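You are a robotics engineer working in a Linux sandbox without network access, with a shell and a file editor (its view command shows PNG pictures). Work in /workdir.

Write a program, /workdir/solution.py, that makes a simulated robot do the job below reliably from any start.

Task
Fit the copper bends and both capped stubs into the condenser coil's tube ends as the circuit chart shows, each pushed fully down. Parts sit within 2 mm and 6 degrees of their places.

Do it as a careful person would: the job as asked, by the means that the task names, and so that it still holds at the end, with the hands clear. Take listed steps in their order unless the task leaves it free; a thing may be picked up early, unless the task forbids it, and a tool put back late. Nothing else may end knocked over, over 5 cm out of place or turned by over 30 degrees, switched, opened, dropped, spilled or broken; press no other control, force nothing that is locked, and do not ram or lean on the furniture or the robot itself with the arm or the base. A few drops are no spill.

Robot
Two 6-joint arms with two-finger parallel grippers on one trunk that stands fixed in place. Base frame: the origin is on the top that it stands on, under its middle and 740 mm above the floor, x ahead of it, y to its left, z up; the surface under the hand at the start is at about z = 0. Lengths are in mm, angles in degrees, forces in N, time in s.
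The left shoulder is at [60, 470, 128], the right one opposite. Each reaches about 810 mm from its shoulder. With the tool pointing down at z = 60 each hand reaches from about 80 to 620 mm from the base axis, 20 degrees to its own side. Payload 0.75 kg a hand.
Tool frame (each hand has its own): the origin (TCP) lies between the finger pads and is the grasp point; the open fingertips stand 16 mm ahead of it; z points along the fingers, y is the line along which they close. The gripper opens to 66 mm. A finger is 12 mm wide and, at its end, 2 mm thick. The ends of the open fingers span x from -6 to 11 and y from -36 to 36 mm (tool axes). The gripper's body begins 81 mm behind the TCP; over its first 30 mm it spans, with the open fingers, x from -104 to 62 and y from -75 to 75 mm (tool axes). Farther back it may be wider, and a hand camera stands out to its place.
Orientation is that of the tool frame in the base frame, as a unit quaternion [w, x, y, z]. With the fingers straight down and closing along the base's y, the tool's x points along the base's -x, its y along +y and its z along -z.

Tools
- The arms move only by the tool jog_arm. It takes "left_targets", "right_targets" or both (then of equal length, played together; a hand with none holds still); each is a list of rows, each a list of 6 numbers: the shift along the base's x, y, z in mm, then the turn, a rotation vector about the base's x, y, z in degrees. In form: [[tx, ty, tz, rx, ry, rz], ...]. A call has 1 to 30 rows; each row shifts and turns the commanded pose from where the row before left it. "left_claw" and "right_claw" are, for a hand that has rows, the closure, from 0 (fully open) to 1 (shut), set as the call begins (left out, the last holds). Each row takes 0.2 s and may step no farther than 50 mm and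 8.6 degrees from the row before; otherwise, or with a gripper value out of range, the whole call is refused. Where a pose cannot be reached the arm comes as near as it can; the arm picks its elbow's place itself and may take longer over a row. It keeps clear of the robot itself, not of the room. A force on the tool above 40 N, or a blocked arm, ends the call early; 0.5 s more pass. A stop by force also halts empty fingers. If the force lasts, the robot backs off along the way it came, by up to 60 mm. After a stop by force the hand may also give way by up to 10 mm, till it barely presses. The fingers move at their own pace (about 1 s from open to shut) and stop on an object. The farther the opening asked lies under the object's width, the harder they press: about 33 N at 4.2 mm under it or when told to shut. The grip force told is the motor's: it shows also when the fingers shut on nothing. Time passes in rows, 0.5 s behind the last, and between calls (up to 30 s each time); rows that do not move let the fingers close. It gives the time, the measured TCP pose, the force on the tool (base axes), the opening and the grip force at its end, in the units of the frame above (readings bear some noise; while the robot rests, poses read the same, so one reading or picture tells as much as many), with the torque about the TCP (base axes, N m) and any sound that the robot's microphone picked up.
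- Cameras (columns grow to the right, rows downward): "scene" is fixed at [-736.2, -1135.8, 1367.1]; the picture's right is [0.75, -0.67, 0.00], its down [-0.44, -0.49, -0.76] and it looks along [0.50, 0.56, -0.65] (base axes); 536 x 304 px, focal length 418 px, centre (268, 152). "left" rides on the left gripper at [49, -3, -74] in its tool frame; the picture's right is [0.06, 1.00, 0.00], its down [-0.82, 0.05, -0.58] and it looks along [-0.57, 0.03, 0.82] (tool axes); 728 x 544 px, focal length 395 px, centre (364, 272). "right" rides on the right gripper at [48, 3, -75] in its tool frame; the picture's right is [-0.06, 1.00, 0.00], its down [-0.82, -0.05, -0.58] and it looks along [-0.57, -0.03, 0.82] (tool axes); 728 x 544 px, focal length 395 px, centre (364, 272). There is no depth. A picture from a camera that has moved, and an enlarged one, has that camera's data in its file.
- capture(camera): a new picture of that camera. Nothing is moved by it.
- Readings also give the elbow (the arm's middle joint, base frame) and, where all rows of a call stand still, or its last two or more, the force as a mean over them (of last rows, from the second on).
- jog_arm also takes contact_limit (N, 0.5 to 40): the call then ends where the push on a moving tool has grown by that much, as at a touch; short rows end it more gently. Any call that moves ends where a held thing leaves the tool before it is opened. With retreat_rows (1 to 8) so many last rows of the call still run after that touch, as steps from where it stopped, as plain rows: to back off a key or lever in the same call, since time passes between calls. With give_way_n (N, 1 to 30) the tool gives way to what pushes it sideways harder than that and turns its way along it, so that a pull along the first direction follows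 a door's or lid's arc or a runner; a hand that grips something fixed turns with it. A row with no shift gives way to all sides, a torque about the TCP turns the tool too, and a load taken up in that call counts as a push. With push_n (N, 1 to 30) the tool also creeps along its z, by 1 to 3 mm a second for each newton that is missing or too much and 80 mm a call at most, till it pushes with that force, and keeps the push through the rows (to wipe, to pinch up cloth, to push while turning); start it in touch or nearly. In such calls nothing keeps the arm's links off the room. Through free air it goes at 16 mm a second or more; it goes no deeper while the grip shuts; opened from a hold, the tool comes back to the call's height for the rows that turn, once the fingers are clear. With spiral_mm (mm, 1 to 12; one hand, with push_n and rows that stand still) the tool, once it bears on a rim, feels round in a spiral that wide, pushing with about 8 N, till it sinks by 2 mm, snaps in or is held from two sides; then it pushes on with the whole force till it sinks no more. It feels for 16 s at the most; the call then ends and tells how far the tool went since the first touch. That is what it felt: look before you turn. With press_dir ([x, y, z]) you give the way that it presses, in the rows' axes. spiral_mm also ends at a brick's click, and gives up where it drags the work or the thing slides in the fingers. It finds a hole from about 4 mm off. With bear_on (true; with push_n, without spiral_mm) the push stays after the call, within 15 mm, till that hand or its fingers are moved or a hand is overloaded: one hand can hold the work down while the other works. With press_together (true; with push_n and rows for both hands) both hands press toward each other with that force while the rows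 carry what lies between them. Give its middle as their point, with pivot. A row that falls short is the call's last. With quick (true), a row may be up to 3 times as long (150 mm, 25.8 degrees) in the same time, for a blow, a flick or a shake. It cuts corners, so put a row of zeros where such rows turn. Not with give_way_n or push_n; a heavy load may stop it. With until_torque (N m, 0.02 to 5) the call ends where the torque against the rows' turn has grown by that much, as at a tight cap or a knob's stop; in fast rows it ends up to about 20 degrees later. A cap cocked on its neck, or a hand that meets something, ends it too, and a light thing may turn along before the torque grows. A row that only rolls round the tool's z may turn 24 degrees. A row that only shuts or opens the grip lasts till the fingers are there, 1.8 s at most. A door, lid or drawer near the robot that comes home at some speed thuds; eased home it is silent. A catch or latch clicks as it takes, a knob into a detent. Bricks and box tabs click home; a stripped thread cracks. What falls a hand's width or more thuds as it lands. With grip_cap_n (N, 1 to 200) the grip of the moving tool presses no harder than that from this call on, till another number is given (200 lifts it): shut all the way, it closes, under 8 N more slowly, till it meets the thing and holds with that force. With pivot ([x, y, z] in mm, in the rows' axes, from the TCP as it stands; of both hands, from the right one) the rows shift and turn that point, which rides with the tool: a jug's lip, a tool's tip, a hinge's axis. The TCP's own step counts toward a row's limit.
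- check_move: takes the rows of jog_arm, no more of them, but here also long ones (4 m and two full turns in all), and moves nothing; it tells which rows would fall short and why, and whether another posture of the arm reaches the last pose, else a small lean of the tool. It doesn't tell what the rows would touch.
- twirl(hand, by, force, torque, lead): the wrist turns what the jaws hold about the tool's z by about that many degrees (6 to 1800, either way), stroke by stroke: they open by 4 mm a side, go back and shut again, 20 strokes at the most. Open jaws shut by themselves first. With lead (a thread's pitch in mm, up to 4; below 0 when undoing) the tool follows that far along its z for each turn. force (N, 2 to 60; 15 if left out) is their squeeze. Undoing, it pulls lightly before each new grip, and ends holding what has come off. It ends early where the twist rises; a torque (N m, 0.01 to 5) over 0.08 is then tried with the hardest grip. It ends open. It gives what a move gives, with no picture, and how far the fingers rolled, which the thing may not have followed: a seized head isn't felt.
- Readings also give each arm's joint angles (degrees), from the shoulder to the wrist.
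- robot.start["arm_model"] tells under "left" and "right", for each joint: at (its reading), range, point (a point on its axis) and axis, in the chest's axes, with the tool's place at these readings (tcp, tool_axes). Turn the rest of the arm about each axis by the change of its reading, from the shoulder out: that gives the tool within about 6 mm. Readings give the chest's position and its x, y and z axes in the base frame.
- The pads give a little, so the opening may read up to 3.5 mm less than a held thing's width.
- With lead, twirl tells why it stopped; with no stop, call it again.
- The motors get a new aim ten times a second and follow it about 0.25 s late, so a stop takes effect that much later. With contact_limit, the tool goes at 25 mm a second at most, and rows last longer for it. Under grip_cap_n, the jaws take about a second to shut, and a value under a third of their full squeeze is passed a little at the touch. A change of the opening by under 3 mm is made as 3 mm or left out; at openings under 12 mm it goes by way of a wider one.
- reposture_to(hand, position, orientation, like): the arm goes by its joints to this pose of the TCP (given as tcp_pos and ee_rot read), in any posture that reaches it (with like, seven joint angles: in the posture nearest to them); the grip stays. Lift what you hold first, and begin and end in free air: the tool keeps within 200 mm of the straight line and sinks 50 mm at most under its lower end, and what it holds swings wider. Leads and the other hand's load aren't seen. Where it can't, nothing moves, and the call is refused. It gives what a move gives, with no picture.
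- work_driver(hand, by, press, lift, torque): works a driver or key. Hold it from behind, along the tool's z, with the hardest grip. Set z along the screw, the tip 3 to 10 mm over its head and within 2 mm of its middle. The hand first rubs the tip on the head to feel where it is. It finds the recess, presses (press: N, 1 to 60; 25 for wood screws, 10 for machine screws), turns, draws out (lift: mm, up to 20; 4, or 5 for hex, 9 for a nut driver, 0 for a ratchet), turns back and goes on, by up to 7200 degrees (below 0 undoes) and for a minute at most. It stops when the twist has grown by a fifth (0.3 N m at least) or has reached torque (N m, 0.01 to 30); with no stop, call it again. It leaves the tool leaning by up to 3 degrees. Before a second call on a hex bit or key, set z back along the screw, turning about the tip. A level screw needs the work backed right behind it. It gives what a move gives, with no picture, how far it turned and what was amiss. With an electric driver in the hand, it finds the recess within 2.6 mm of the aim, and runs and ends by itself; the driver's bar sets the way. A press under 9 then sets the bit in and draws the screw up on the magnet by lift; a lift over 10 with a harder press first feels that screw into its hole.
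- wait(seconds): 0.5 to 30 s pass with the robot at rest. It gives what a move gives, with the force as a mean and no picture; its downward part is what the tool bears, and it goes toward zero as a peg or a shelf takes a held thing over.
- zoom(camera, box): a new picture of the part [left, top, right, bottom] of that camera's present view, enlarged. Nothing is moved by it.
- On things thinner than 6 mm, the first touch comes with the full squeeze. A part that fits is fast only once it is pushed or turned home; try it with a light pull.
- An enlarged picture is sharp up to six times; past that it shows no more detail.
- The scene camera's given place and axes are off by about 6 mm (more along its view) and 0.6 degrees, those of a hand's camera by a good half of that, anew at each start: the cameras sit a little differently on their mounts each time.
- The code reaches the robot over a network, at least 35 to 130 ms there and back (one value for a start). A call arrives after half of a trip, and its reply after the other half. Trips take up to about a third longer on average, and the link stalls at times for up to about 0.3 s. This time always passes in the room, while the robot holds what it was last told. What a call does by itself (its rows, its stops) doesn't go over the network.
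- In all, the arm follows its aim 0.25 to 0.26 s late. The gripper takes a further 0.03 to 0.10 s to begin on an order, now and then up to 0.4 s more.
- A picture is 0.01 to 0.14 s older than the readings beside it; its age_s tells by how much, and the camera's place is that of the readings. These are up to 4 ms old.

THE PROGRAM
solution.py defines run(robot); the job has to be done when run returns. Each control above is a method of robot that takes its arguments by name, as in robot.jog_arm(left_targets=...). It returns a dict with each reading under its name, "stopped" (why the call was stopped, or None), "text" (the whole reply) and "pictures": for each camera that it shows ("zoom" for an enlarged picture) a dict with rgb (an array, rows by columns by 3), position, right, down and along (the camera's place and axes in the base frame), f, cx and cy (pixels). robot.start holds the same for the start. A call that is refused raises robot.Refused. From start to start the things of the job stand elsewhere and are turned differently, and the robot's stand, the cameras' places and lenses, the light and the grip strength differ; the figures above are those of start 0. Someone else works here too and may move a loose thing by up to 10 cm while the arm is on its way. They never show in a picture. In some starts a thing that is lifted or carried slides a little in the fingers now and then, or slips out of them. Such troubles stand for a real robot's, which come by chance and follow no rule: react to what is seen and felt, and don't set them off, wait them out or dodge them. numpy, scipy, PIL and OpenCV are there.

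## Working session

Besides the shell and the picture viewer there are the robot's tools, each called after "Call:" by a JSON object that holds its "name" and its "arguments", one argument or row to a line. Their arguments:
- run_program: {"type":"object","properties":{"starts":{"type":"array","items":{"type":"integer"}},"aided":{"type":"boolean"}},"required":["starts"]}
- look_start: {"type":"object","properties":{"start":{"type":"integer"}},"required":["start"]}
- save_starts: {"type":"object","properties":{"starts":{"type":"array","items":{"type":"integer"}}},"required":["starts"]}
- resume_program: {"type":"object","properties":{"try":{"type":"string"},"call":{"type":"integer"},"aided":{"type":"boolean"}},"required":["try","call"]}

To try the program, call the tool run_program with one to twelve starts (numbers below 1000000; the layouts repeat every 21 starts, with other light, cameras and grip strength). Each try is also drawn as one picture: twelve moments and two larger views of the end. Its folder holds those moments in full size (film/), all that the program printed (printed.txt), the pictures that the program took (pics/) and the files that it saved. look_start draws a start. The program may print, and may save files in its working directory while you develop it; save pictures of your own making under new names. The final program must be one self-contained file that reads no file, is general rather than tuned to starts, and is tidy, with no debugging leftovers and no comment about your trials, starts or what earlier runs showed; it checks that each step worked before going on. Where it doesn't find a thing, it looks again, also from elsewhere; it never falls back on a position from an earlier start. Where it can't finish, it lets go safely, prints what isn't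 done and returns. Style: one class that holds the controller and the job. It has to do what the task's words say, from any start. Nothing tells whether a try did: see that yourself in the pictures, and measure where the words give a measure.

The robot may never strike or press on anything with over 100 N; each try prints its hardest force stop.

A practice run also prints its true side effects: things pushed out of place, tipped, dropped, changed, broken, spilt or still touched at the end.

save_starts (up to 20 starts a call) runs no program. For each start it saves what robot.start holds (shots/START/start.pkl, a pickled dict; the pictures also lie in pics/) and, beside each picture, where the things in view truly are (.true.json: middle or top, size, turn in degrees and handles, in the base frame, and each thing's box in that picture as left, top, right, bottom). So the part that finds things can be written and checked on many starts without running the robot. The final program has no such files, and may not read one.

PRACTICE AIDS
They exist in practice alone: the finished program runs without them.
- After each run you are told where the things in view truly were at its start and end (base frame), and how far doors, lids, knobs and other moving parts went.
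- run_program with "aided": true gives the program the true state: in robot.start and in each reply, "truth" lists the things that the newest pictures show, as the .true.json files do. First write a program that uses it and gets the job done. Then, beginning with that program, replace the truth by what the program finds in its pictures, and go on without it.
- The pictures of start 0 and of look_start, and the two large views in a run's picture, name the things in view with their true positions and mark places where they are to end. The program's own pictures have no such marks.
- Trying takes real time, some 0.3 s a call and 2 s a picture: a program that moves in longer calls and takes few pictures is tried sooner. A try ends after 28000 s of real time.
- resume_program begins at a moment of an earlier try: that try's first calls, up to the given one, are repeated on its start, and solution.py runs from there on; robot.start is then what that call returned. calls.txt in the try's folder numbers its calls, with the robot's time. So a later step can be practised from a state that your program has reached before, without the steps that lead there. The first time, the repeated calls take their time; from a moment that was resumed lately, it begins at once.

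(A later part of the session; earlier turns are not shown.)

```bash
cd /workdir; ls; wc -l src/*; cat build.sh; cat src/60_plan*
```

```text
an1.py
build.sh
cal1.py
cal2.py
cal3.py
cal4.py
cl.py
core.py
dev_base.py
e1.py
e10.py
e2.py
e3.py
e4.py
e5.py
e6.py
e7.py
e8.py
e9.py
fr.py
kin.py
ld.py
lg.sh
mont.py
ov.py
pics
runs
shots
solution.py
src
start0
sub.py
t1.py
t10.py
t11.py
t12.py
t13.py
t14.py
t15.py
t15h.py
t16.py
t17.py
t18.py
t2.py
t20.py
t21.py
t22.py
t23.py
t24.py
t25.py
t26.py
t27.py
t28.py
t29.py
t3.py
t30.py
t31.py
t32.py
t33.py
t34.py
t35.py
t36.py
t37.py
t38.py
t39.py
t4.py
t40.py
t4b.py
t5.py
t6.py
t7.py
t8.py
t9.py
tdbg.py
tdbg2.py
tmp
tplan.py
vis.py
xl.py
xlib.py
   45 src/00_head.py
  105 src/10_geometry.py
  210 src/20_vision.py
  125 src/25_parts.py
   36 src/27_chart.py
  172 src/30_room.py
  367 src/40_core.py
   30 src/45_bearings.py
  183 src/50_find.py
   95 src/60_plan.py
  162 src/70_handle.py
   75 src/80_job.py
    2 src/90_run.py
 1607 total
#!/bin/bash
# build.sh exp.py : dev solution ; build.sh : final
cd /workdir
cat src/[0-8]*.py > core.py
if [ -n "$1" ]; then cat core.py dev_base.py "$@" > solution.py; else cat src/*.py > solution.py; fi
python3 -m pyflakes solution.py 2>/dev/null | head -20; python3 -c "import solution"
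    # ------------------------------------------------------------ planning

    def place_of(self, slot):
        """The pose of the part that sits fully down in a slot."""
        ends = ENDS[list(slot.ends)]
        along = ends[0] - ends[-1]
        return self.coil @ pose(ends.mean(0) - SEAT * UP) @ turn(z=np.degrees(np.arctan2(along[1], along[0])))

    def effort(self, hand, T, width, things):
        """How awkward it is to bring the tool to T and away again; infinite where it can't be done."""
        postures = []
        for way in (T, shifted(T, HOVER * UP), T @ pose(-HOVER * UP), T @ pose(-15 * UP)):
            postures.append(self.posture(hand, way))
            if postures[-1] is None:
                return np.inf
        room = np.inf
        for q in postures:
            room = min(room, self.clearance(hand, q, width, things))
            if room < -2.5:
                return np.inf
        refusals = sum(abs(np.array(postures) - q).max(1).min() < 12 for q in self.barred[hand])
        stretch, twist = max(0, 45 - postures[1][2]), max(0, abs(postures[0][5]) - 140)
        return 3 * max(0, 1 - room / 6) ** 2 + stretch / 10 + twist / 20 + 4 * refusals

    def seating(self, hand, slot, tool):
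        """The effort and the pose of the easiest way to seat a part that the tool holds so (in the part's frame)."""
        things, width = self.things(slot), 22 if slot.part.span else 26
        goals = [self.place_of(slot) @ turn(z=yaw) for yaw in slot.part.yaws]
        return min(((self.effort(hand, goal @ tool, width, things)
                     + 0.3 * (goal @ tool)[1, 0] * np.sign((goal[1, 3] - self.coil[1, 3])), goal) for goal in goals),
                   key=lambda option: option[0])

    def stages(self, item, slot):
        """Free places to set a part down for a better hold, with what it will cost to go on from each."""
        part, things, here = item.part, self.things(item), item.pose[:3, 3]
        grid = np.stack(np.meshgrid(np.arange(-340, 60, 22), np.arange(-396, 400, 22), -COIL_TOP), -1).reshape(-1, 3)
        spots = apply(self.coil, grid)
        room = distance_to(self.room, spots + 30 * UP, things, floor=False)
        by_trunk = np.maximum(0, 170 - np.linalg.norm(spots, axis=1))
        costs = np.linalg.norm(spots - here, axis=1) / 8 + by_trunk / 2 - np.minimum(room, 60)
        spots = spots[room > 22][np.argsort(costs[room > 22])]
        plain = [grasp for grasp in part.grasps if grasp.cost < 0.5]
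        takers = [(hand, grasp) for hand in HANDS for grasp in plain if self.seating(hand, slot, grasp.tool)[0] < 4]
        raisers = [(hand, grasp) for hand in HANDS for grasp in part.grasps if grasp.raises and grasp.tool[1, 2] < -0.7]
        levels = [(6, turn(), 1, takers), (14, turn(), 1, list(itertools.product(HANDS, plain))),
                  (20, lying(0) @ pose([0, part.radii.max() + 0.65, -part.height / 2]), 6, raisers)]
        return Record(spots=spots, things=things, levels=levels, part=part, known={})

    def staging(self, hand, stages, tool, opening, limit=np.inf):
        """The cost and the pose of the best way to set down a part that the tool holds so."""
        part, things = stages.part, stages.things
        for level, (cost, attitude, leeway, next_holds) in enumerate(stages.levels):
            best, good = (np.inf, None), 0
            flips = [attitude @ turn(z=yaw) for yaw in (0, 180)]
            dips = [max(0, -lowest(moved(T @ tool, gripper_balls(opening)))) for T in flips]
            flips = [shifted(T, dip * UP) for T, dip in zip(flips, dips) if dip <= leeway]
            for (index, spot), yaw, T in itertools.product(enumerate(stages.spots), range(0, 360, 30), flips):
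                if cost >= limit or good > 12 or best[0] < cost + 0.5:
                    break
                P = pose(spot) @ turn(z=yaw) @ T
                if self.posture(hand, P @ tool) is None:
                    continue
                if (level, index, yaw) not in stages.known:
                    free = distance_to(self.room, apply(P, part.line[::3]), things, floor=False).min() > TUBE + 6
                    stages.known[level, index, yaw] = free and (next_holds is None or any(
                        self.effort(other, P @ grasp.tool, grasp.opening, things) < 2.2 for other, grasp in next_holds))
                if stages.known[level, index, yaw]:
                    effort = cost + self.effort(hand, P @ tool, opening, things)
                    good += effort < np.inf
                    best = (effort, P) if effort < best[0] else best
            if best[1] is not None:
                return best
        return np.inf, None

    def plan(self, item, slot):
        """The hand and the grasp that get a loose part into its slot, or nearer to it, most easily."""
        things, options, best = self.things(item), [], (np.inf, None)
        for grasp, hand in itertools.product(item.part.grasps, HANDS):
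            T, lift = gripping_pose(item, grasp)
            if T[2, 2] < -0.5 and lift < 3 and grasp.cost + 6 * (not grasp.straight) < best[0]:
                cost = grasp.cost + self.effort(hand, T, grasp.opening, things) - 0.5 * T[2, 2] + lift
                cost += min(item.failures, 3) * self.dice.uniform(0, 1.5)
                if cost < np.inf:
                    options.append((cost, hand, grasp))
                if grasp.straight and cost < best[0]:
                    total = cost + self.seating(hand, slot, grasp.tool)[0]
                    best = (total, Record(hand=hand, grasp=grasp, direct=True)) if total < best[0] else best
        stages = None
        for cost, hand, grasp in sorted(options, key=lambda option: option[0] - 8 * option[2].raises)[:24]:
            if cost + 6 < best[0]:
                stages = stages or self.stages(item, slot)
                total = cost + self.staging(hand, stages, grasp.tool, grasp.opening, best[0] - cost)[0]
                best = (total, Record(hand=hand, grasp=grasp, direct=False)) if total < best[0] else best
        return best
```

```bash
cd /workdir; cat src/70_handle*; cat src/80_job*; cat src/90_run*
```

```text
    # ------------------------------------------------------------ handling

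    def let_go(self, hand, opening):
        """Opens the fingers and draws them back."""
        self.grip(hand, opening)
        self.held = None
        self.shift(hand, -HOVER * self.tool(hand)[:3, 2])

    def holding(self):
        return self.held is not None and -5.5 < self.state[self.held.hand + "_width"] - self.held.grasp.width < 3

    def see_hold(self):
        """Finds how the part sits in the fingers. Tells whether that is sure."""
        held, part, tool = self.held, self.held.part, self.tool(self.held.hand)
        view = self.look_at(held.hand, apply(tool @ held.pose, part.line), 16)
        R, pinch = np.kron(np.eye(2), tool[:3, :3]), apply(tool, [FINGER_MIDDLE, 0, 8])
        prior, best = R @ np.diag(1 / np.array([2.5, 0.8, 2.5, 4, 4, 3]) ** 2) @ R.T, None
        for drop, swing, roll in SLIPS:
            guess = nudge(tool @ held.pose, np.r_[-drop * UP, tool[:3, :3] @ [roll, swing, 0]], pinch)
            result = fit(view, lambda eye: part_outline(eye, part), guess, prior, pinch, (3, 2, 1.2, 0.7))
            if result is not None and (best is None or result.length * result.share > best.length * best.share + 3):
                best = result
            if best is not None and best.share > 0.93 and best.length > 66 and swing < -6:
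                break
        if best is None or best.share < SURE:
            return False
        held.pose = inv(view.camera @ inv(view.eye)) @ best.pose
        return best.length * best.share > 48

    def pick(self, item, hand, grasp):
        """Takes a loose part up. Tells whether the hand holds it."""
        part = item.part
        self.grip(hand, grasp.opening)
        if not self.travel(hand, item.pose @ grasp.tool @ pose(-HOVER * UP)):
            return False
        view = self.look_at(hand, apply(item.pose, part.line))
        found = self.refine(view, part, item.pose, [4, 4, 3, 1.5, 1.5, 3], (5, 3, 2, 1.2, 0.7), self.things(item))
        if found is None or found.share < SURE:
            return False
        item.pose = found.pose
        T = gripping_pose(item, grasp)[0]
        there = self.reach(hand, T @ pose(-18 * UP), TIP, 2) and self.reach(hand, T, TIP, 1.2, 5)
        held_up = self.tool(hand)[2, 3] - T[2, 3]
        if self.touching(hand) or not there:
            there = (-2 < held_up < 3 and self.shift(hand, -10 * T[:3, 2])
                     and self.reach(hand, shifted(T, (held_up + 0.7) * UP), TIP, 1.2, 5))
        if there:
            self.grip(hand, 0)
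            in_hand = inv(self.tool(hand)) @ item.pose
            centred = shifted(in_hand, apply(in_hand @ grasp.tool, TIP) * [0, -1, 0])
            self.held = Record(hand=hand, item=item, part=part, pose=centred, grasp=grasp)
        if not self.holding():
            self.let_go(hand, grasp.opening)
            return False
        self.loose = without(self.loose, item)
        self.shift(hand, HOVER * UP)
        return True

    def carry(self, goal):
        """Brings the held part above the goal. Tells whether it got there."""
        held = self.held
        T = shifted(goal, HOVER * UP) @ inv(held.pose)
        return self.holding() and self.travel(held.hand, T, held) and self.holding()

    def put_down(self, slot):
        """Sets the held part on the table, so that it can be taken anew; failing that, on what is below it."""
        held, hand, item = self.held, self.held.hand, self.held.item
        self.see_hold()
        stages, hanging = self.stages(item, slot), pose(R=(DOWN @ held.pose)[:3, :3])
        stages.levels.append((30, shifted(hanging, -underside(held.part, hanging) * UP), np.inf, None))
        for _ in range(3):
            goal = self.staging(hand, stages, inv(held.pose), held.grasp.opening)[1]
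            if goal is not None and self.carry(goal):
                self.see_hold()
                T = shifted(goal, 7 * UP) @ inv(held.pose)
                if (self.effort(hand, T, held.grasp.opening, stages.things) < np.inf
                        and self.reach(hand, T, held.pose[:3, 3], 2) or self.touching(hand)):
                    break
        for _ in range(20):
            if not self.holding():
                return
            before = self.tool(hand) @ held.pose
            self.press(hand, 3)
            T = self.tool(hand) @ held.pose
            if underside(held.part, T) < 1 or before[2, 3] - T[2, 3] < 2:
                break
        item.pose, item.quality, item.staged = shifted(T, -min(underside(held.part, T), 6) * UP), 0.3, True
        self.loose.append(item)
        self.shift(hand, 2 * UP)
        self.let_go(hand, held.grasp.opening)

    def push_in(self, goal):
        """Pushes the held part down into the tube ends, wiggling it where it sticks. Tells whether it went in."""
        hand, tips = self.held.hand, self.held.pose[:3, 3]
        miss = np.zeros(3)
        for force, wiggle in ((5, 0), (6, 1.5), (7, 2.5), (10, 3)):
            way = np.r_[np.zeros((2, 3)), np.tile(wiggle * circle(6), (2 if wiggle else 1, 1)), np.zeros((2, 3))]
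            self.press(hand, force, np.diff(way - miss * [1, 1, 0], axis=0, prepend=0))
            miss = apply(self.tool(hand), tips) - goal[:3, 3]
            if miss[2] < 3:
                self.press(hand, 10, np.zeros((4, 3)))
                return True
            if not self.holding() or miss[2] > SEAT - 1 and (wiggle or np.linalg.norm(miss[:2]) > 2.5):
                break
        return False

    def insert(self, slot):
        """Puts the held part into its slot and lets go. Tells whether it is in there."""
        held, hand = self.held, self.held.hand
        effort, goal = self.seating(hand, slot, inv(held.pose))
        if effort == np.inf or not self.carry(goal):
            return False
        covers = np.r_[self.things(), part_balls(held.part, self.tool(hand) @ held.pose)]
        self.sight_coil(self.look(hand), covers=covers)
        goal = min((self.place_of(slot) @ turn(z=yaw) for yaw in slot.part.yaws),
                   key=lambda option: np.linalg.norm(gap(option, goal)))
        for attempt in range(4):
            if not (self.holding() and self.see_hold()):
                return False
            T, aside = goal @ inv(held.pose), np.r_[self.dice.normal(0, 0.5, 2), 0] * (attempt > 1)
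            if self.effort(hand, T, 22, self.things()) == np.inf:
                return False
            if self.line_up(hand, shifted(T, aside + (SEAT + 3) * UP), held.pose[:3, 3]) and self.push_in(goal):
                if self.standing_proud(hand, slot) < 5 or attempt == 3:
                    self.shift(hand, 4 * UP)
                    self.let_go(hand, 22 if held.part.span else 26)
                    return True
            if self.holding():
                self.shift(hand, (goal[2, 3] + HOVER - (self.tool(hand) @ held.pose)[2, 3]) * UP)
        return False

    def standing_proud(self, hand, slot):
        """How far the part in a slot stands above its place as the hand sees it now; infinite if it isn't there."""
        part, place = slot.part, self.place_of(slot)
        view = self.look_at(hand, apply(place, part.line))
        best = best_of(fit(view, lambda eye: part_outline(eye, part, SEAT + 1 - rise), shifted(place, rise * UP),
                           [1, 1, 3, 2, 2, 1], middle_of(part, place), (3, 2, 1.2, 0.7), self.things(slot))
                       for rise in (0, 4, 8))
        return np.inf if best is None else middle_of(part, best.pose)[2] - middle_of(part, place)[2]

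    def press_home(self, slot):
        """Presses on the part in a slot with the shut fingers. Tells whether its top is then felt at its place."""
        things, top, proud = self.things(slot), self.place_of(slot) @ pose(slot.part.height * UP), np.inf
        options = []
        for hand, lean, yaw in itertools.product(HANDS, (0, 7, 14), range(0, 360, 45)):
            outward = unit((top[:3, 3] - self.arm[hand].shoulder) * [1, 1, 0])
            T = nudge(top, np.r_[0, 0, 0, lean * np.cross(outward, UP)]) @ turn(z=yaw) @ DOWN @ pose(-TIP)
            cost = lean / 7 + 2 * (yaw % 180 != 90) + np.linalg.norm(gap(T, self.tool(hand))[3:]) / 300
            options.append((cost + (hand != self.out) + self.effort(hand, T, 0, things), hand, T))
        effort, hand, T = min(options, key=lambda option: option[0])
        if effort == np.inf or not self.travel(hand, shifted(T, HOVER * UP)):
            return False
        self.grip(hand, 0)
        if self.line_up(hand, shifted(T, 8 * UP), TIP):
            for force in (8, 20, 30):
                self.press(hand, force)
                proud = apply(self.tool(hand), TIP)[2] - top[2, 3]
                if proud < (FULLY_DOWN if force > 8 else -FULLY_DOWN):
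                    break
        self.shift(hand, HOVER * UP)
        return abs(proud) < FULLY_DOWN

    # ------------------------------------------------------------ the job

    def hands_for(self, T):
        return sorted(HANDS, key=lambda hand: -SIDE[hand] * T[1, 3] - 120 * (hand == self.out))

    def is_filled(self, slot):
        """Looks whether a slot's part stands in it, from a second side if the first doesn't show it."""
        place = self.place_of(slot)
        points = apply(place, slot.part.line[slot.part.line[:, 2] > 28][::4])
        near, far = self.hands_for(place)
        return any(self.look_over(hand, points, place[:3, 1]) and self.standing_proud(hand, slot) < np.inf
                   for hand in (near, near, far))

    def finish(self, slot, seen=False):
        """Makes sure that a slot's part is there, and presses it fully down."""
        slot.filled = True
        for _ in range(3):
            slot.filled = seen or self.is_filled(slot)
            slot.down, seen = slot.filled and self.press_home(slot), False
            if slot.down or not slot.filled:
                return

    def look_for_dropped(self, slot):
        """Looks below the hand for a part that has slipped out of it."""
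        held, self.held = self.held, None
        spot = (self.tool(held.hand) @ held.pose)[:3, 3]
        self.grip(held.hand, 66)
        if np.linalg.norm((spot - self.place_of(slot)[:3, 3])[:2]) < 10:
            self.finish(slot)
        if not slot.filled:
            self.look_over(held.hand, np.array([[*spot[:2], 30]]))

    def fill(self, slot):
        """Fits a part into a slot, by way of the table where it has to be taken anew."""
        for _ in range(14):
            if slot.filled:
                return
            if self.missing() > self.not_found or not any(item.part is slot.part for item in self.loose):
                self.survey()
            items, self.not_found = [item for item in self.loose if item.part is slot.part], self.missing()
            if not items:
                return
            item = min(items, key=lambda item: 200 * (item.failures // 2) - item.pose[1, 3] - 1000 * item.staged)
            item.staged = False
            way = self.inspect(item, self.hands_for(item.pose)) and self.plan(item, slot)[1]
            if not (way and self.pick(item, way.hand, way.grasp)):
                item.failures += 1
                print(f"No {slot.part.name} was taken up; looking again.")
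            elif way.direct and self.insert(slot):
                self.finish(slot, self.standing_proud(way.hand, slot) < np.inf)
            elif self.holding():
                if way.direct:
                    print(f"The {slot.part.name} didn't go in as it was held; setting it down to take it anew.")
                self.put_down(slot)
            if self.held:
                print(f"The {slot.part.name} slipped out of the fingers; looking for it.")
                self.look_for_dropped(slot)

    def do_job(self):
        if not self.get_bearings():
            print("Not done: the coil wasn't found, so nothing is fitted.")
        elif not self.read_chart():
            print("Not done: the circuit chart couldn't be read, so nothing is fitted.")
        for slot in self.slots * 3:
            self.fill(slot)
        if self.out:
            self.park(self.out)
        for hand in HANDS:
            self.grip(hand, 66)
        for slot in self.slots:
            if not slot.down:
                ends = " and ".join(f"{'back' if end > 9 else 'front'} {end % 10 + 1}" for end in slot.ends)
                print(f"Not done: the {slot.part.name} at {ends} isn't {'fully down' if slot.filled else 'fitted'}.")


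def run(robot):
    CoilFitter(robot).do_job()
```

```bash
cd /workdir; cat src/00_head.py src/25_parts.py src/30_room.py
```

```text
"""Fits the return bends, the crossover and the two stubs into a condenser coil."""
import heapq
import itertools
from functools import lru_cache
from types import SimpleNamespace as Record

import cv2
import numpy as np
from scipy.spatial.distance import cdist
from scipy.spatial.transform import Rotation

HANDS = ("left", "right")
SIDE, OTHER = {"left": 1, "right": -1}, {"left": "right", "right": "left"}
UP = np.array([0.0, 0.0, 1.0])

PITCH = 38.0
ROW = PITCH * np.sqrt(3) / 2
ENDS = np.array([[(row - 0.5) * ROW, PITCH * (4.75 - i - 0.5 * row), 0] for row in (0, 1) for i in range(10)])
END_RIM, END_BODY, END_FOOT, END_HEIGHT = 8.76, 7.38, 6.91, 17.8
COIL_TOP = 137.0
TUBE, CHAMFER, SEAT = 6.35, 1.0, 12.0
RING, RING_WIRE, RING_HEIGHT = 6.85, 0.45, 12.4
STUB_HEIGHT, CAP, CAP_START = 64.0, 7.8, 29.5
TRAY_TOP, CUP_TOP, CUP = 10.0, 20.0, 10.6

MAST = (0, 0, 70), (-165, 0, 520)
FINGERTIP, FINGER_MIDDLE = 16.0, 2.8
TIP = np.array([FINGER_MIDDLE, 0, FINGERTIP])
COPPER, BLUE = 0.085, -0.17
EDGE_REDUNDANCY, SURE = 4.0, 0.66

JOINT_PLAY = np.array([0.08, 0.5, 0.35, 0.2, 0.12, 0.2])
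ARM_SPREAD = np.r_[2, 1.2, 1.2, 3.5, 2.5, 3, [0.7] * 3, [0.3] * 3, [0.4] * 6, 2]
COIL_SPREAD = np.array([40, 80, 4])

HOVER, TRAVEL_ROOM, FULLY_DOWN, TOUCH = 40.0, 22.0, 1.8, 11.0
COIL_VIEWS = [(-25, 150, 290, 0, 0), (-20, 90, 215, 0, 0), (0, 40, 200, 70, 0), (20, 80, 210, -170, -10),
              (-40, 170, 230, -50, 10), (-40, 110, 300, 0, 8), (10, 170, 240, 40, 0), (-10, 20, 230, 0, 0)]
SLIPS = [*itertools.product((0, 4, 8, -4), (0, 6, -6, 13, -13, 21, -21, 32, -32), [0]),
         *itertools.product((0, 4), (0, 10, -10), (12, -12))]
CHART_FRAME = [(-39, 206), (39, 206), (-39, -206), (39, -206)]
INKS = {"paper": (1, 1, 1), "orange": (1.15, 0.78, 0.45), "brown": (0.8, 0.43, 0.3), "red": (1.03, 0.32, 0.25),
        "blue": (0.3, 0.66, 1.05)}


# ---------------------------------------------------------------- the parts

def u_tube(name, span, height):
    """A U-shaped tube. Its frame: the origin between the tips, x along the span, z toward the apex."""
    radius = span / 2
    leg = height - TUBE - radius
    a = np.linspace(0, np.pi, int(np.pi * radius / 1.5))
    z = np.arange(CHAMFER, leg - 0.5, 1.5)
    rising = np.c_[0 * z + radius, 0 * z, z]
    line = np.r_[rising, np.c_[radius * np.cos(a), 0 * a, leg + radius * np.sin(a)], rising[::-1] * [-1, 1, 1]]
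    return Record(name=name, span=span, height=height, line=line, radii=np.full(len(line), TUBE),
                  colour=np.full(len(line), "copper"), yaws=(0, 180))


def stub(colour):
    """A straight tube with a plastic cap. Its frame: the origin at the tip, z toward the cap."""
    z = np.r_[np.arange(CHAMFER, CAP_START - 1), np.linspace(CAP_START, STUB_HEIGHT - 2, 33)]
    return Record(name=colour + " stub", span=0, height=STUB_HEIGHT, line=np.c_[0 * z, 0 * z, z],
                  radii=np.where(z < CAP_START, TUBE, CAP), colour=np.where(z < CAP_START, "copper", colour),
                  yaws=range(0, 360, 30))


def first_hit(eye, points, line, axes, radii):
    """How far behind each point its ray from the eye meets a tube with this centre line; infinite where it doesn't."""
    rays, centres = unit(points - eye), line - eye
    slope = rays @ axes.T
    to_disc = (centres * axes).sum(1) / np.where(abs(slope) < 0.01, 0.01, slope)
    in_disc = np.linalg.norm(rays[:, None] * to_disc[..., None] - centres, axis=2) < radii
    along = rays @ centres.T
    half_chord = radii ** 2 - (centres ** 2).sum(1) + along ** 2
    in_ball = (half_chord > 0) & (abs(slope) < 0.25) & (np.arange(len(line)) % max(1, len(line) - 1) > 0)
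    hits = np.minimum(np.where(in_disc, to_disc, np.inf), np.where(in_ball, along - np.sqrt(abs(half_chord)), np.inf))
    return hits.min(1) - np.linalg.norm(points - eye, axis=1)


def part_outline(eye, part, sunk=0):
    """Points, normals, tangents and weights of a part's outline in its own frame, and which of them are blue."""
    line, axes, count = part.line, unit(np.gradient(part.line, axis=0)), len(part.line)
    to_eye = eye - line
    end_on = abs((unit(to_eye) * axes).sum(1))
    to_eye -= (to_eye * axes).sum(1, keepdims=True) * axes
    lean = np.minimum(part.radii[:, None] / np.linalg.norm(to_eye, axis=1, keepdims=True), 1)
    across = np.cross(axes, unit(to_eye)) * np.sqrt(1 - lean ** 2)
    normals = np.r_[unit(to_eye) * lean + across, unit(to_eye) * lean - across]
    index, tangents, ring = np.tile(np.arange(count), 2), np.r_[axes, axes], circle(24)
    turning = [k for k in range(1, count - 1) if end_on[k] > max(0.99, end_on[k - 1], end_on[k + 1])]
    cap_rim = list(np.flatnonzero(np.diff(part.radii)) + 1)
    for k in [0, count - 1] + cap_rim + turning:
        around = ring @ [np.cross([0, 1, 0], axes[k]), [0, 1, 0], axes[k]]
        normals, tangents = np.r_[normals, around], np.r_[tangents, np.cross(around, axes[k])]
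        index = np.r_[index, [k] * len(ring)]
    points, blue = line[index] + part.radii[index, None] * normals, part.colour[index] == "blue"
    rings = np.unique([[side * part.span / 2, 0, RING_HEIGHT] for side in (1, -1)], axis=0)
    tube = line, axes, part.radii - 0.15
    behind = np.minimum(first_hit(eye, points, *tube),
                        first_hit(eye, points, rings, 0 * rings + UP, RING + RING_WIRE - 0.15))
    keep = (behind > np.where(np.isin(index, cap_rim), 1.5, 200)) & (points[:, 2] > sunk)
    wire = (rings[:, None] + RING * ring).reshape(-1, 3)
    around = np.tile(np.cross(ring, UP), (len(rings), 1))
    aside = unit(np.cross(around, wire - eye))
    wire, around, aside = np.r_[wire, wire], np.r_[around, around], np.r_[aside, -aside]
    hit = first_hit(eye, wire + 2 * RING_WIRE * aside, *tube)
    shown = (abs(hit - 5) < 8.5) & (first_hit(eye, wire, *tube) > 0) & ((wire + aside)[:, 2] > sunk)
    return (np.r_[points[keep], (wire + RING_WIRE * aside)[shown]], np.r_[normals[keep], -aside[shown]],
            np.r_[tangents[keep], around[shown]], np.r_[np.ones(keep.sum()), np.full(shown.sum(), 0.7)],
            np.r_[blue[keep], np.zeros(shown.sum(), bool)])


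def lying(yaw):
    return turn(x=90, z=yaw)


def underside(part, T):
    """The height of a part's lowest point."""
    slope = np.minimum(abs(unit(np.gradient(part.line, axis=0)) @ T[2, :3]), 1)
    return (apply(T, part.line)[:, 2] - part.radii * np.sqrt(1 - slope ** 2) - CHAMFER * slope).min()


def resting_poses(part):
    """The ways a part can stand, lean or lie, with its middle over the origin."""
    turns = [turn(z=yaw) for yaw in range(0, 180 if part.span else 1, 10)]
    turns += [turn(y=15, z=yaw) for yaw in range(0, 360, 15 if part.span else 45)]
    poses = [T @ pose(-part.height / 2 * UP) for T in turns + [lying(yaw) for yaw in range(0, 360, 12)]]
    return [shifted(T, -underside(part, T) * UP) for T in poses]


def middle_of(part, T):
    return apply(T, part.height / 2 * UP)


def match_shape(view, evidence, part, spot, poses):
    """Scores each resting pose near the spot. Gives (score, pose) pairs, the best first.

    evidence: a picture for each colour, 1 where that shows, -1 where it doesn't, and 0 where it can't be told."""
    eye, scale, size, shades = view.camera[:3, 3], 1.25, int(part.span * 0.4) + 32, [part.colour[-1], "copper"]
    z = unit(spot + 20 * UP - eye)
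    x = unit(np.cross(view.camera[:3, 1], z))
    facing = Record(camera=pose(eye, np.array([x, np.cross(z, x), z]).T), centre=np.array([size, size]),
                    f=np.linalg.norm(spot + 20 * UP - eye) / scale)
    grid = np.stack(np.meshgrid(*[np.arange(-size - 20, size + 21.0)] * 2, facing.f), -1)[:, :, 0]
    pixels = project(view, apply(facing.camera, grid)).astype(np.float32)
    crops = [cv2.remap(evidence[shade], pixels, None, cv2.INTER_LINEAR) for shade in shades]

    def stroke(points, width):
        line = np.rint(16 * (project(facing, points) - project(facing, centre) + size)).astype(np.int32)
        return cv2.polylines(np.zeros((2 * size + 1,) * 2, np.float32), [line], False, 1, int(width / scale), shift=4)

    results = []
    for T in poses:
        T = shifted(T, spot)
        centre, main = middle_of(part, T), apply(T, part.line[part.colour == shades[0]][3:-3])
        body = stroke(main, 1.8 * part.radii[-1])
        near = cv2.dilate(body, np.ones((3, 3), np.uint8))
        halo = stroke(main, 3.6 * part.radii[-1]) - near
        rest = 0 * body if part.span else stroke(apply(T, part.line[16:-36]), 1.5 * TUBE) * (1 - near)
        area = body.sum() + rest.sum()
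        scores = cv2.matchTemplate(crops[0], 0.6 * body / area - 0.4 * halo / halo.sum(), cv2.TM_CCORR)
        if not part.span:
            end_on, fallen = 1 - np.linalg.norm(np.cross(T[:3, 2], z)), T[2, 2] < 0.99
            scores += cv2.matchTemplate(crops[1], 0.6 * rest / area, cv2.TM_CCORR) - 0.15 * end_on - 0.06 * fallen
        _, score, _, at = cv2.minMaxLoc(scores)
        results.append((score, shifted(T, on_level(facing, np.array(at) - 20 + size, centre[2]) - centre)))
    return sorted(results, key=lambda result: -result[0])


# ---------------------------------------------------------------- keeping clear

def box_points(low, high, step):
    """Points all over the faces of a box."""
    axes = [np.linspace(a, b, int(np.ceil((b - a) / step)) + 1) for a, b in zip(low, high)]
    grid = np.stack(np.meshgrid(*axes), -1).reshape(-1, 3)
    return grid[((grid == low) | (grid == high)).any(1)]


def with_radius(points, radius):
    return np.c_[points, np.broadcast_to(radius, len(points))]


@lru_cache(None)
def gripper_balls(width):
    """The gripper at this opening as balls (x, y, z, radius) in the tool frame, the more padded the farther back."""
    finger = []
    for back in (0, 3, 7, 12, 18, 25, 33, 42, 52, 62, 76):
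        flare = 0.38 * back if back < 70 else 14
        finger += [[x, width / 2 + y, FINGERTIP - back] for y in (0.11 * back, min(2.5 + 0.47 * back, 28))
                   for x in np.linspace(-2 - flare, 7.6 + flare, 3 + int(flare / 5))]
    rail = box_points((-18, -77, -104), (20, 77, -73), 16)
    housing = [[x, y, z, 10] for y in (-12, 12)
               for x, z in ((-101, -103), (-107, -120), (-82, -113), (-62, -124), (-100, -142), (-45, -138))]
    balls = np.r_[with_radius(np.r_[finger, np.array(finger) * [1, -1, 1], rail], 0), housing,
                  [[51, 0, -87, 14], [32, 0, -92, 8], [0, 0, -130, 38], [0, 0, -165, 40], [0, 0, -200, 36]]]
    balls[:, 3] += 0.03 * np.hypot(balls[:, 0] - FINGER_MIDDLE, balls[:, 2] - FINGERTIP)
    return balls


def moved(T, balls):
    return np.c_[apply(T, balls[:, :3]), balls[:, 3]]


def lowest(balls):
    return (balls[:, 2] - balls[:, 3]).min()


def part_balls(part, T):
    return moved(T, with_radius(part.line, part.radii)[::2])


def box_distance(points, T, half):
    outside = abs((points - T[:3, 3]) @ T[:3, :3]) - half
    return np.linalg.norm(np.maximum(outside, 0), axis=1) + np.minimum(outside.max(1), 0)


def rod_distance(points, first, last, radius):
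    along = np.subtract(last, first)
    share = np.clip((points - first) @ along / (along @ along), 0, 1)
    return np.linalg.norm(points - first - share[:, None] * along, axis=1) - radius


def fixtures(coil):
    """The boxes, rods and cups that stand fast: the coil with its clamps, trays, charts and wall, and the robot."""
    foot = coil @ pose(-COIL_TOP * UP)
    boxes = [(pose([0, 0, 76]), (36, 218, 43.5)), (pose([0, 0, 68.5]), (25.3, 190, 68.5)),
             (pose([-140, 0, 3]), (12, 40, 4)), (pose([400, 0, 400]), (50, 900, 400))]
    rods = [((0, 0, 0), (0, 0, 1), 56), ((0, 0, 0), MAST[0], 38), (*MAST, 25), (MAST[1], (-60, 0, 640), 60)]
    cups = [[-115.5, -225, 0], [-115.5, -291, 0]]
    for side in (1, -1):
        boxes += [(pose([0, side * 235, 18]), (44, 28, 18)), (pose([0, side * 235, 40]), (18, 22, 8)),
                  (pose([-140, side * 170, TRAY_TOP / 2]), (44, 135, TRAY_TOP / 2)),
                  (pose([200, side * 457, 133]) @ turn(z=side * 107), (210, 97, 133))]
        cups += [[x, side * y, 0] for x in (-115.5, -164) for y in (51, 89, 135, 173)] + [[-164, side * 260, 0]]
    boxes = [(foot @ T, np.array(half)) for T, half in boxes]
    for side in (1, -1):
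        boxes += [(pose([60, side * 470, 4]) @ turn(z=yaw), np.array([100, 42, 6])) for yaw in (0, 45, 90, 135)]
        boxes += [(pose([-85, side * 470, 28]), np.array([75, 55, 30]))]
        rods += [((60, side * 470, 0), (60, side * 470, 50), 74), ((60, side * 470, 50), (60, side * 470, 130), 55)]
    return Record(boxes=boxes, rods=rods, cups=apply(foot, cups)[:, :2])


def distance_to(room, points, balls=(), floor=True):
    """Distance from each point to the table, the fixtures and these further balls."""
    middle = (points.max(0) + points.min(0))[None] / 2
    reach = np.linalg.norm(points - middle, axis=1).max() + 75
    beside, above = cdist(points[:, :2], room.cups).min(1) - CUP, points[:, 2] - CUP_TOP
    distances = [np.where((beside > 0) & (above > 0), np.hypot(beside, above), np.maximum(beside, above))]
    distances += [points[:, 2]] * floor + [rod_distance(points, *rod) for rod in room.rods]
    distances += [box_distance(points, *box) for box in room.boxes if box_distance(middle, *box)[0] < reach]
    balls = np.reshape(balls, (-1, 4))
    balls = balls[np.linalg.norm(balls[:, :3] - middle, axis=1) < reach]
    if len(balls):
        distances.append((cdist(points, balls[:, :3]) - balls[:, 3]).min(1))
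    return np.min(distances, 0)


def shortest_way(postures, passable):
    """The shortest chain of these postures from the first to the second whose links are passable, or None."""
    queue, done = [(0.0, [0])], set()
    while queue:
        length, way = heapq.heappop(queue)
        here = way[-1]
        if here in done or (here and not passable(postures[way[-2]], postures[here])):
            continue
        if here == 1:
            return [postures[k] for k in way[1:]]
        done.add(here)
        for k in set(range(len(postures))) - done:
            step = np.linalg.norm((postures[k] - postures[here]) * [2, 2, 2, 1, 1, 0.5])
            heapq.heappush(queue, (length + 8 + step, way + [k]))
    return None


# ---------------------------------------------------------------- ways to hold the parts

def grasps_for(part):
    """Tool poses in the part's frame, the best first. With a straight one, the part can be pushed home."""
    grasps = []

    def add(place, bite, width, opening, cost, straight=False):
        for flip in (0, 180):
            tool = place @ turn(z=flip) @ DOWN @ pose([-FINGER_MIDDLE, 0, bite - FINGERTIP])
            fingers = apply(tool, gripper_balls(opening)[gripper_balls(opening)[:, 2] > -40, :3])
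            swept = np.concatenate([fingers - back * tool[:3, 2] for back in (0, 4, 8, 14)])
            blind = straight * np.clip((tool[2, 0] + 0.2) * 4, 0, 1.5)
            tight = max(0, 3 - (cdist(swept, part.line) - part.radii).min())
            if tight > 2.5:
                return
            clears_table = lowest(moved(tool, gripper_balls(opening))) > 0
            grasps.append(Record(tool=tool, width=width, opening=opening, cost=cost + blind + tight, straight=straight,
                                 raises=clears_table and abs(tool[2, 1]) < 0.1 and -0.72 < tool[2, 2] < -0.5
                                 and cost == (2.5 if part.span == PITCH else 4)))

    if not part.span:
        for yaw in range(0, 180, 30):
            for pitch in (0, 12, -12, 25, -25):
                add(pose((part.height - 9) * UP) @ turn(y=pitch, z=yaw), 13, 2 * CAP, 30, abs(pitch) // 20, True)
            for pitch in (53, -53):
                add(pose((part.height - 18) * UP) @ turn(y=pitch, z=yaw), 5, 2 * CAP, 28, 4, True)
            for (z, width), side, pitch in itertools.product(((7, TUBE), (21, TUBE), (37, CAP), (55, CAP)), (1, -1),
                                                             (55, 72, 90, 108, 125)):
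                add(pose(z * UP) @ turn(y=side * pitch, z=yaw), 5, 2 * width, 2 * width + 10,
                    4.2 + abs(z - 30) / 20 + abs(pitch - 90) / 30)
        return sorted(grasps, key=lambda grasp: grasp.cost)
    radius = part.span / 2

    def on_arc(angle):
        return pose((part.height - TUBE - radius) * UP) @ turn(y=angle) @ pose(radius * UP)

    for angle, roll in itertools.product((0, 14, -14, 27, -27), (0, 10, -10, 22, -22)):
        add(on_arc(angle) @ turn(x=roll), 11, 2 * TUBE, 26, abs(angle) // 20 * 0.6 + abs(roll) / 7, abs(roll) < 15)
    for lean in [0] + [side * lean for side in (1, -1) for lean in (12, 20, 28, 36, 45, 53, 70, 90, 110, 128)]:
        across, bite = turn(x=lean) @ turn(z=90), 7 if abs(lean) < 40 else 4
        if part.span < 45:
            add(pose((8 + bite) * UP) @ across, bite, part.span + 2 * TUBE, 63, 2.5)
            add(pose((8 + bite) * UP) @ across, bite, part.span + 2 * TUBE, 57, 4)
        for side in (1, -1):
            add(pose([side * radius, 0, 13]) @ across, bite, 2 * TUBE, 22, 4)
    spots = [on_arc(angle) for angle in range(-80, 81, 20)]
    spots += [pose([side * radius, 0, 11]) @ turn(y=side * 90) for side in (1, -1)]
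    rolls = [0] + [side * roll for side in (1, -1) for roll in (30, 55, 76, 90, 104)]
    for spot, roll, pitch in itertools.product(spots, rolls, (0, 14, -14, 24, -24, 34, -34, 45, -45)):
        add(spot @ turn(x=roll) @ turn(y=pitch), 4.5, 2 * TUBE, 23, 4 + abs(pitch) / 30 + 0.7 * (roll % 90 > 0))
    return sorted(grasps, key=lambda grasp: grasp.cost)


def gripping_pose(item, grasp):
    """The tool's pose for a grasp, lifted so that the fingertips just reach what the part rests on, and that lift."""
    T = item.pose @ grasp.tool
    lift = max(0, underside(item.part, item.pose) - lowest(moved(T, gripper_balls(grasp.opening))) - 0.7)
    return shifted(T, lift * UP), lift


BEND, CROSSOVER = u_tube("short bend", PITCH, 43.0), u_tube("crossover", 2 * ROW, 66.0)
RED_STUB, BLUE_STUB = stub("red"), stub("blue")
PARTS = (RED_STUB, BLUE_STUB, CROSSOVER, BEND)
for kind in PARTS:
    kind.resting, kind.grasps = resting_poses(kind), grasps_for(kind)
```

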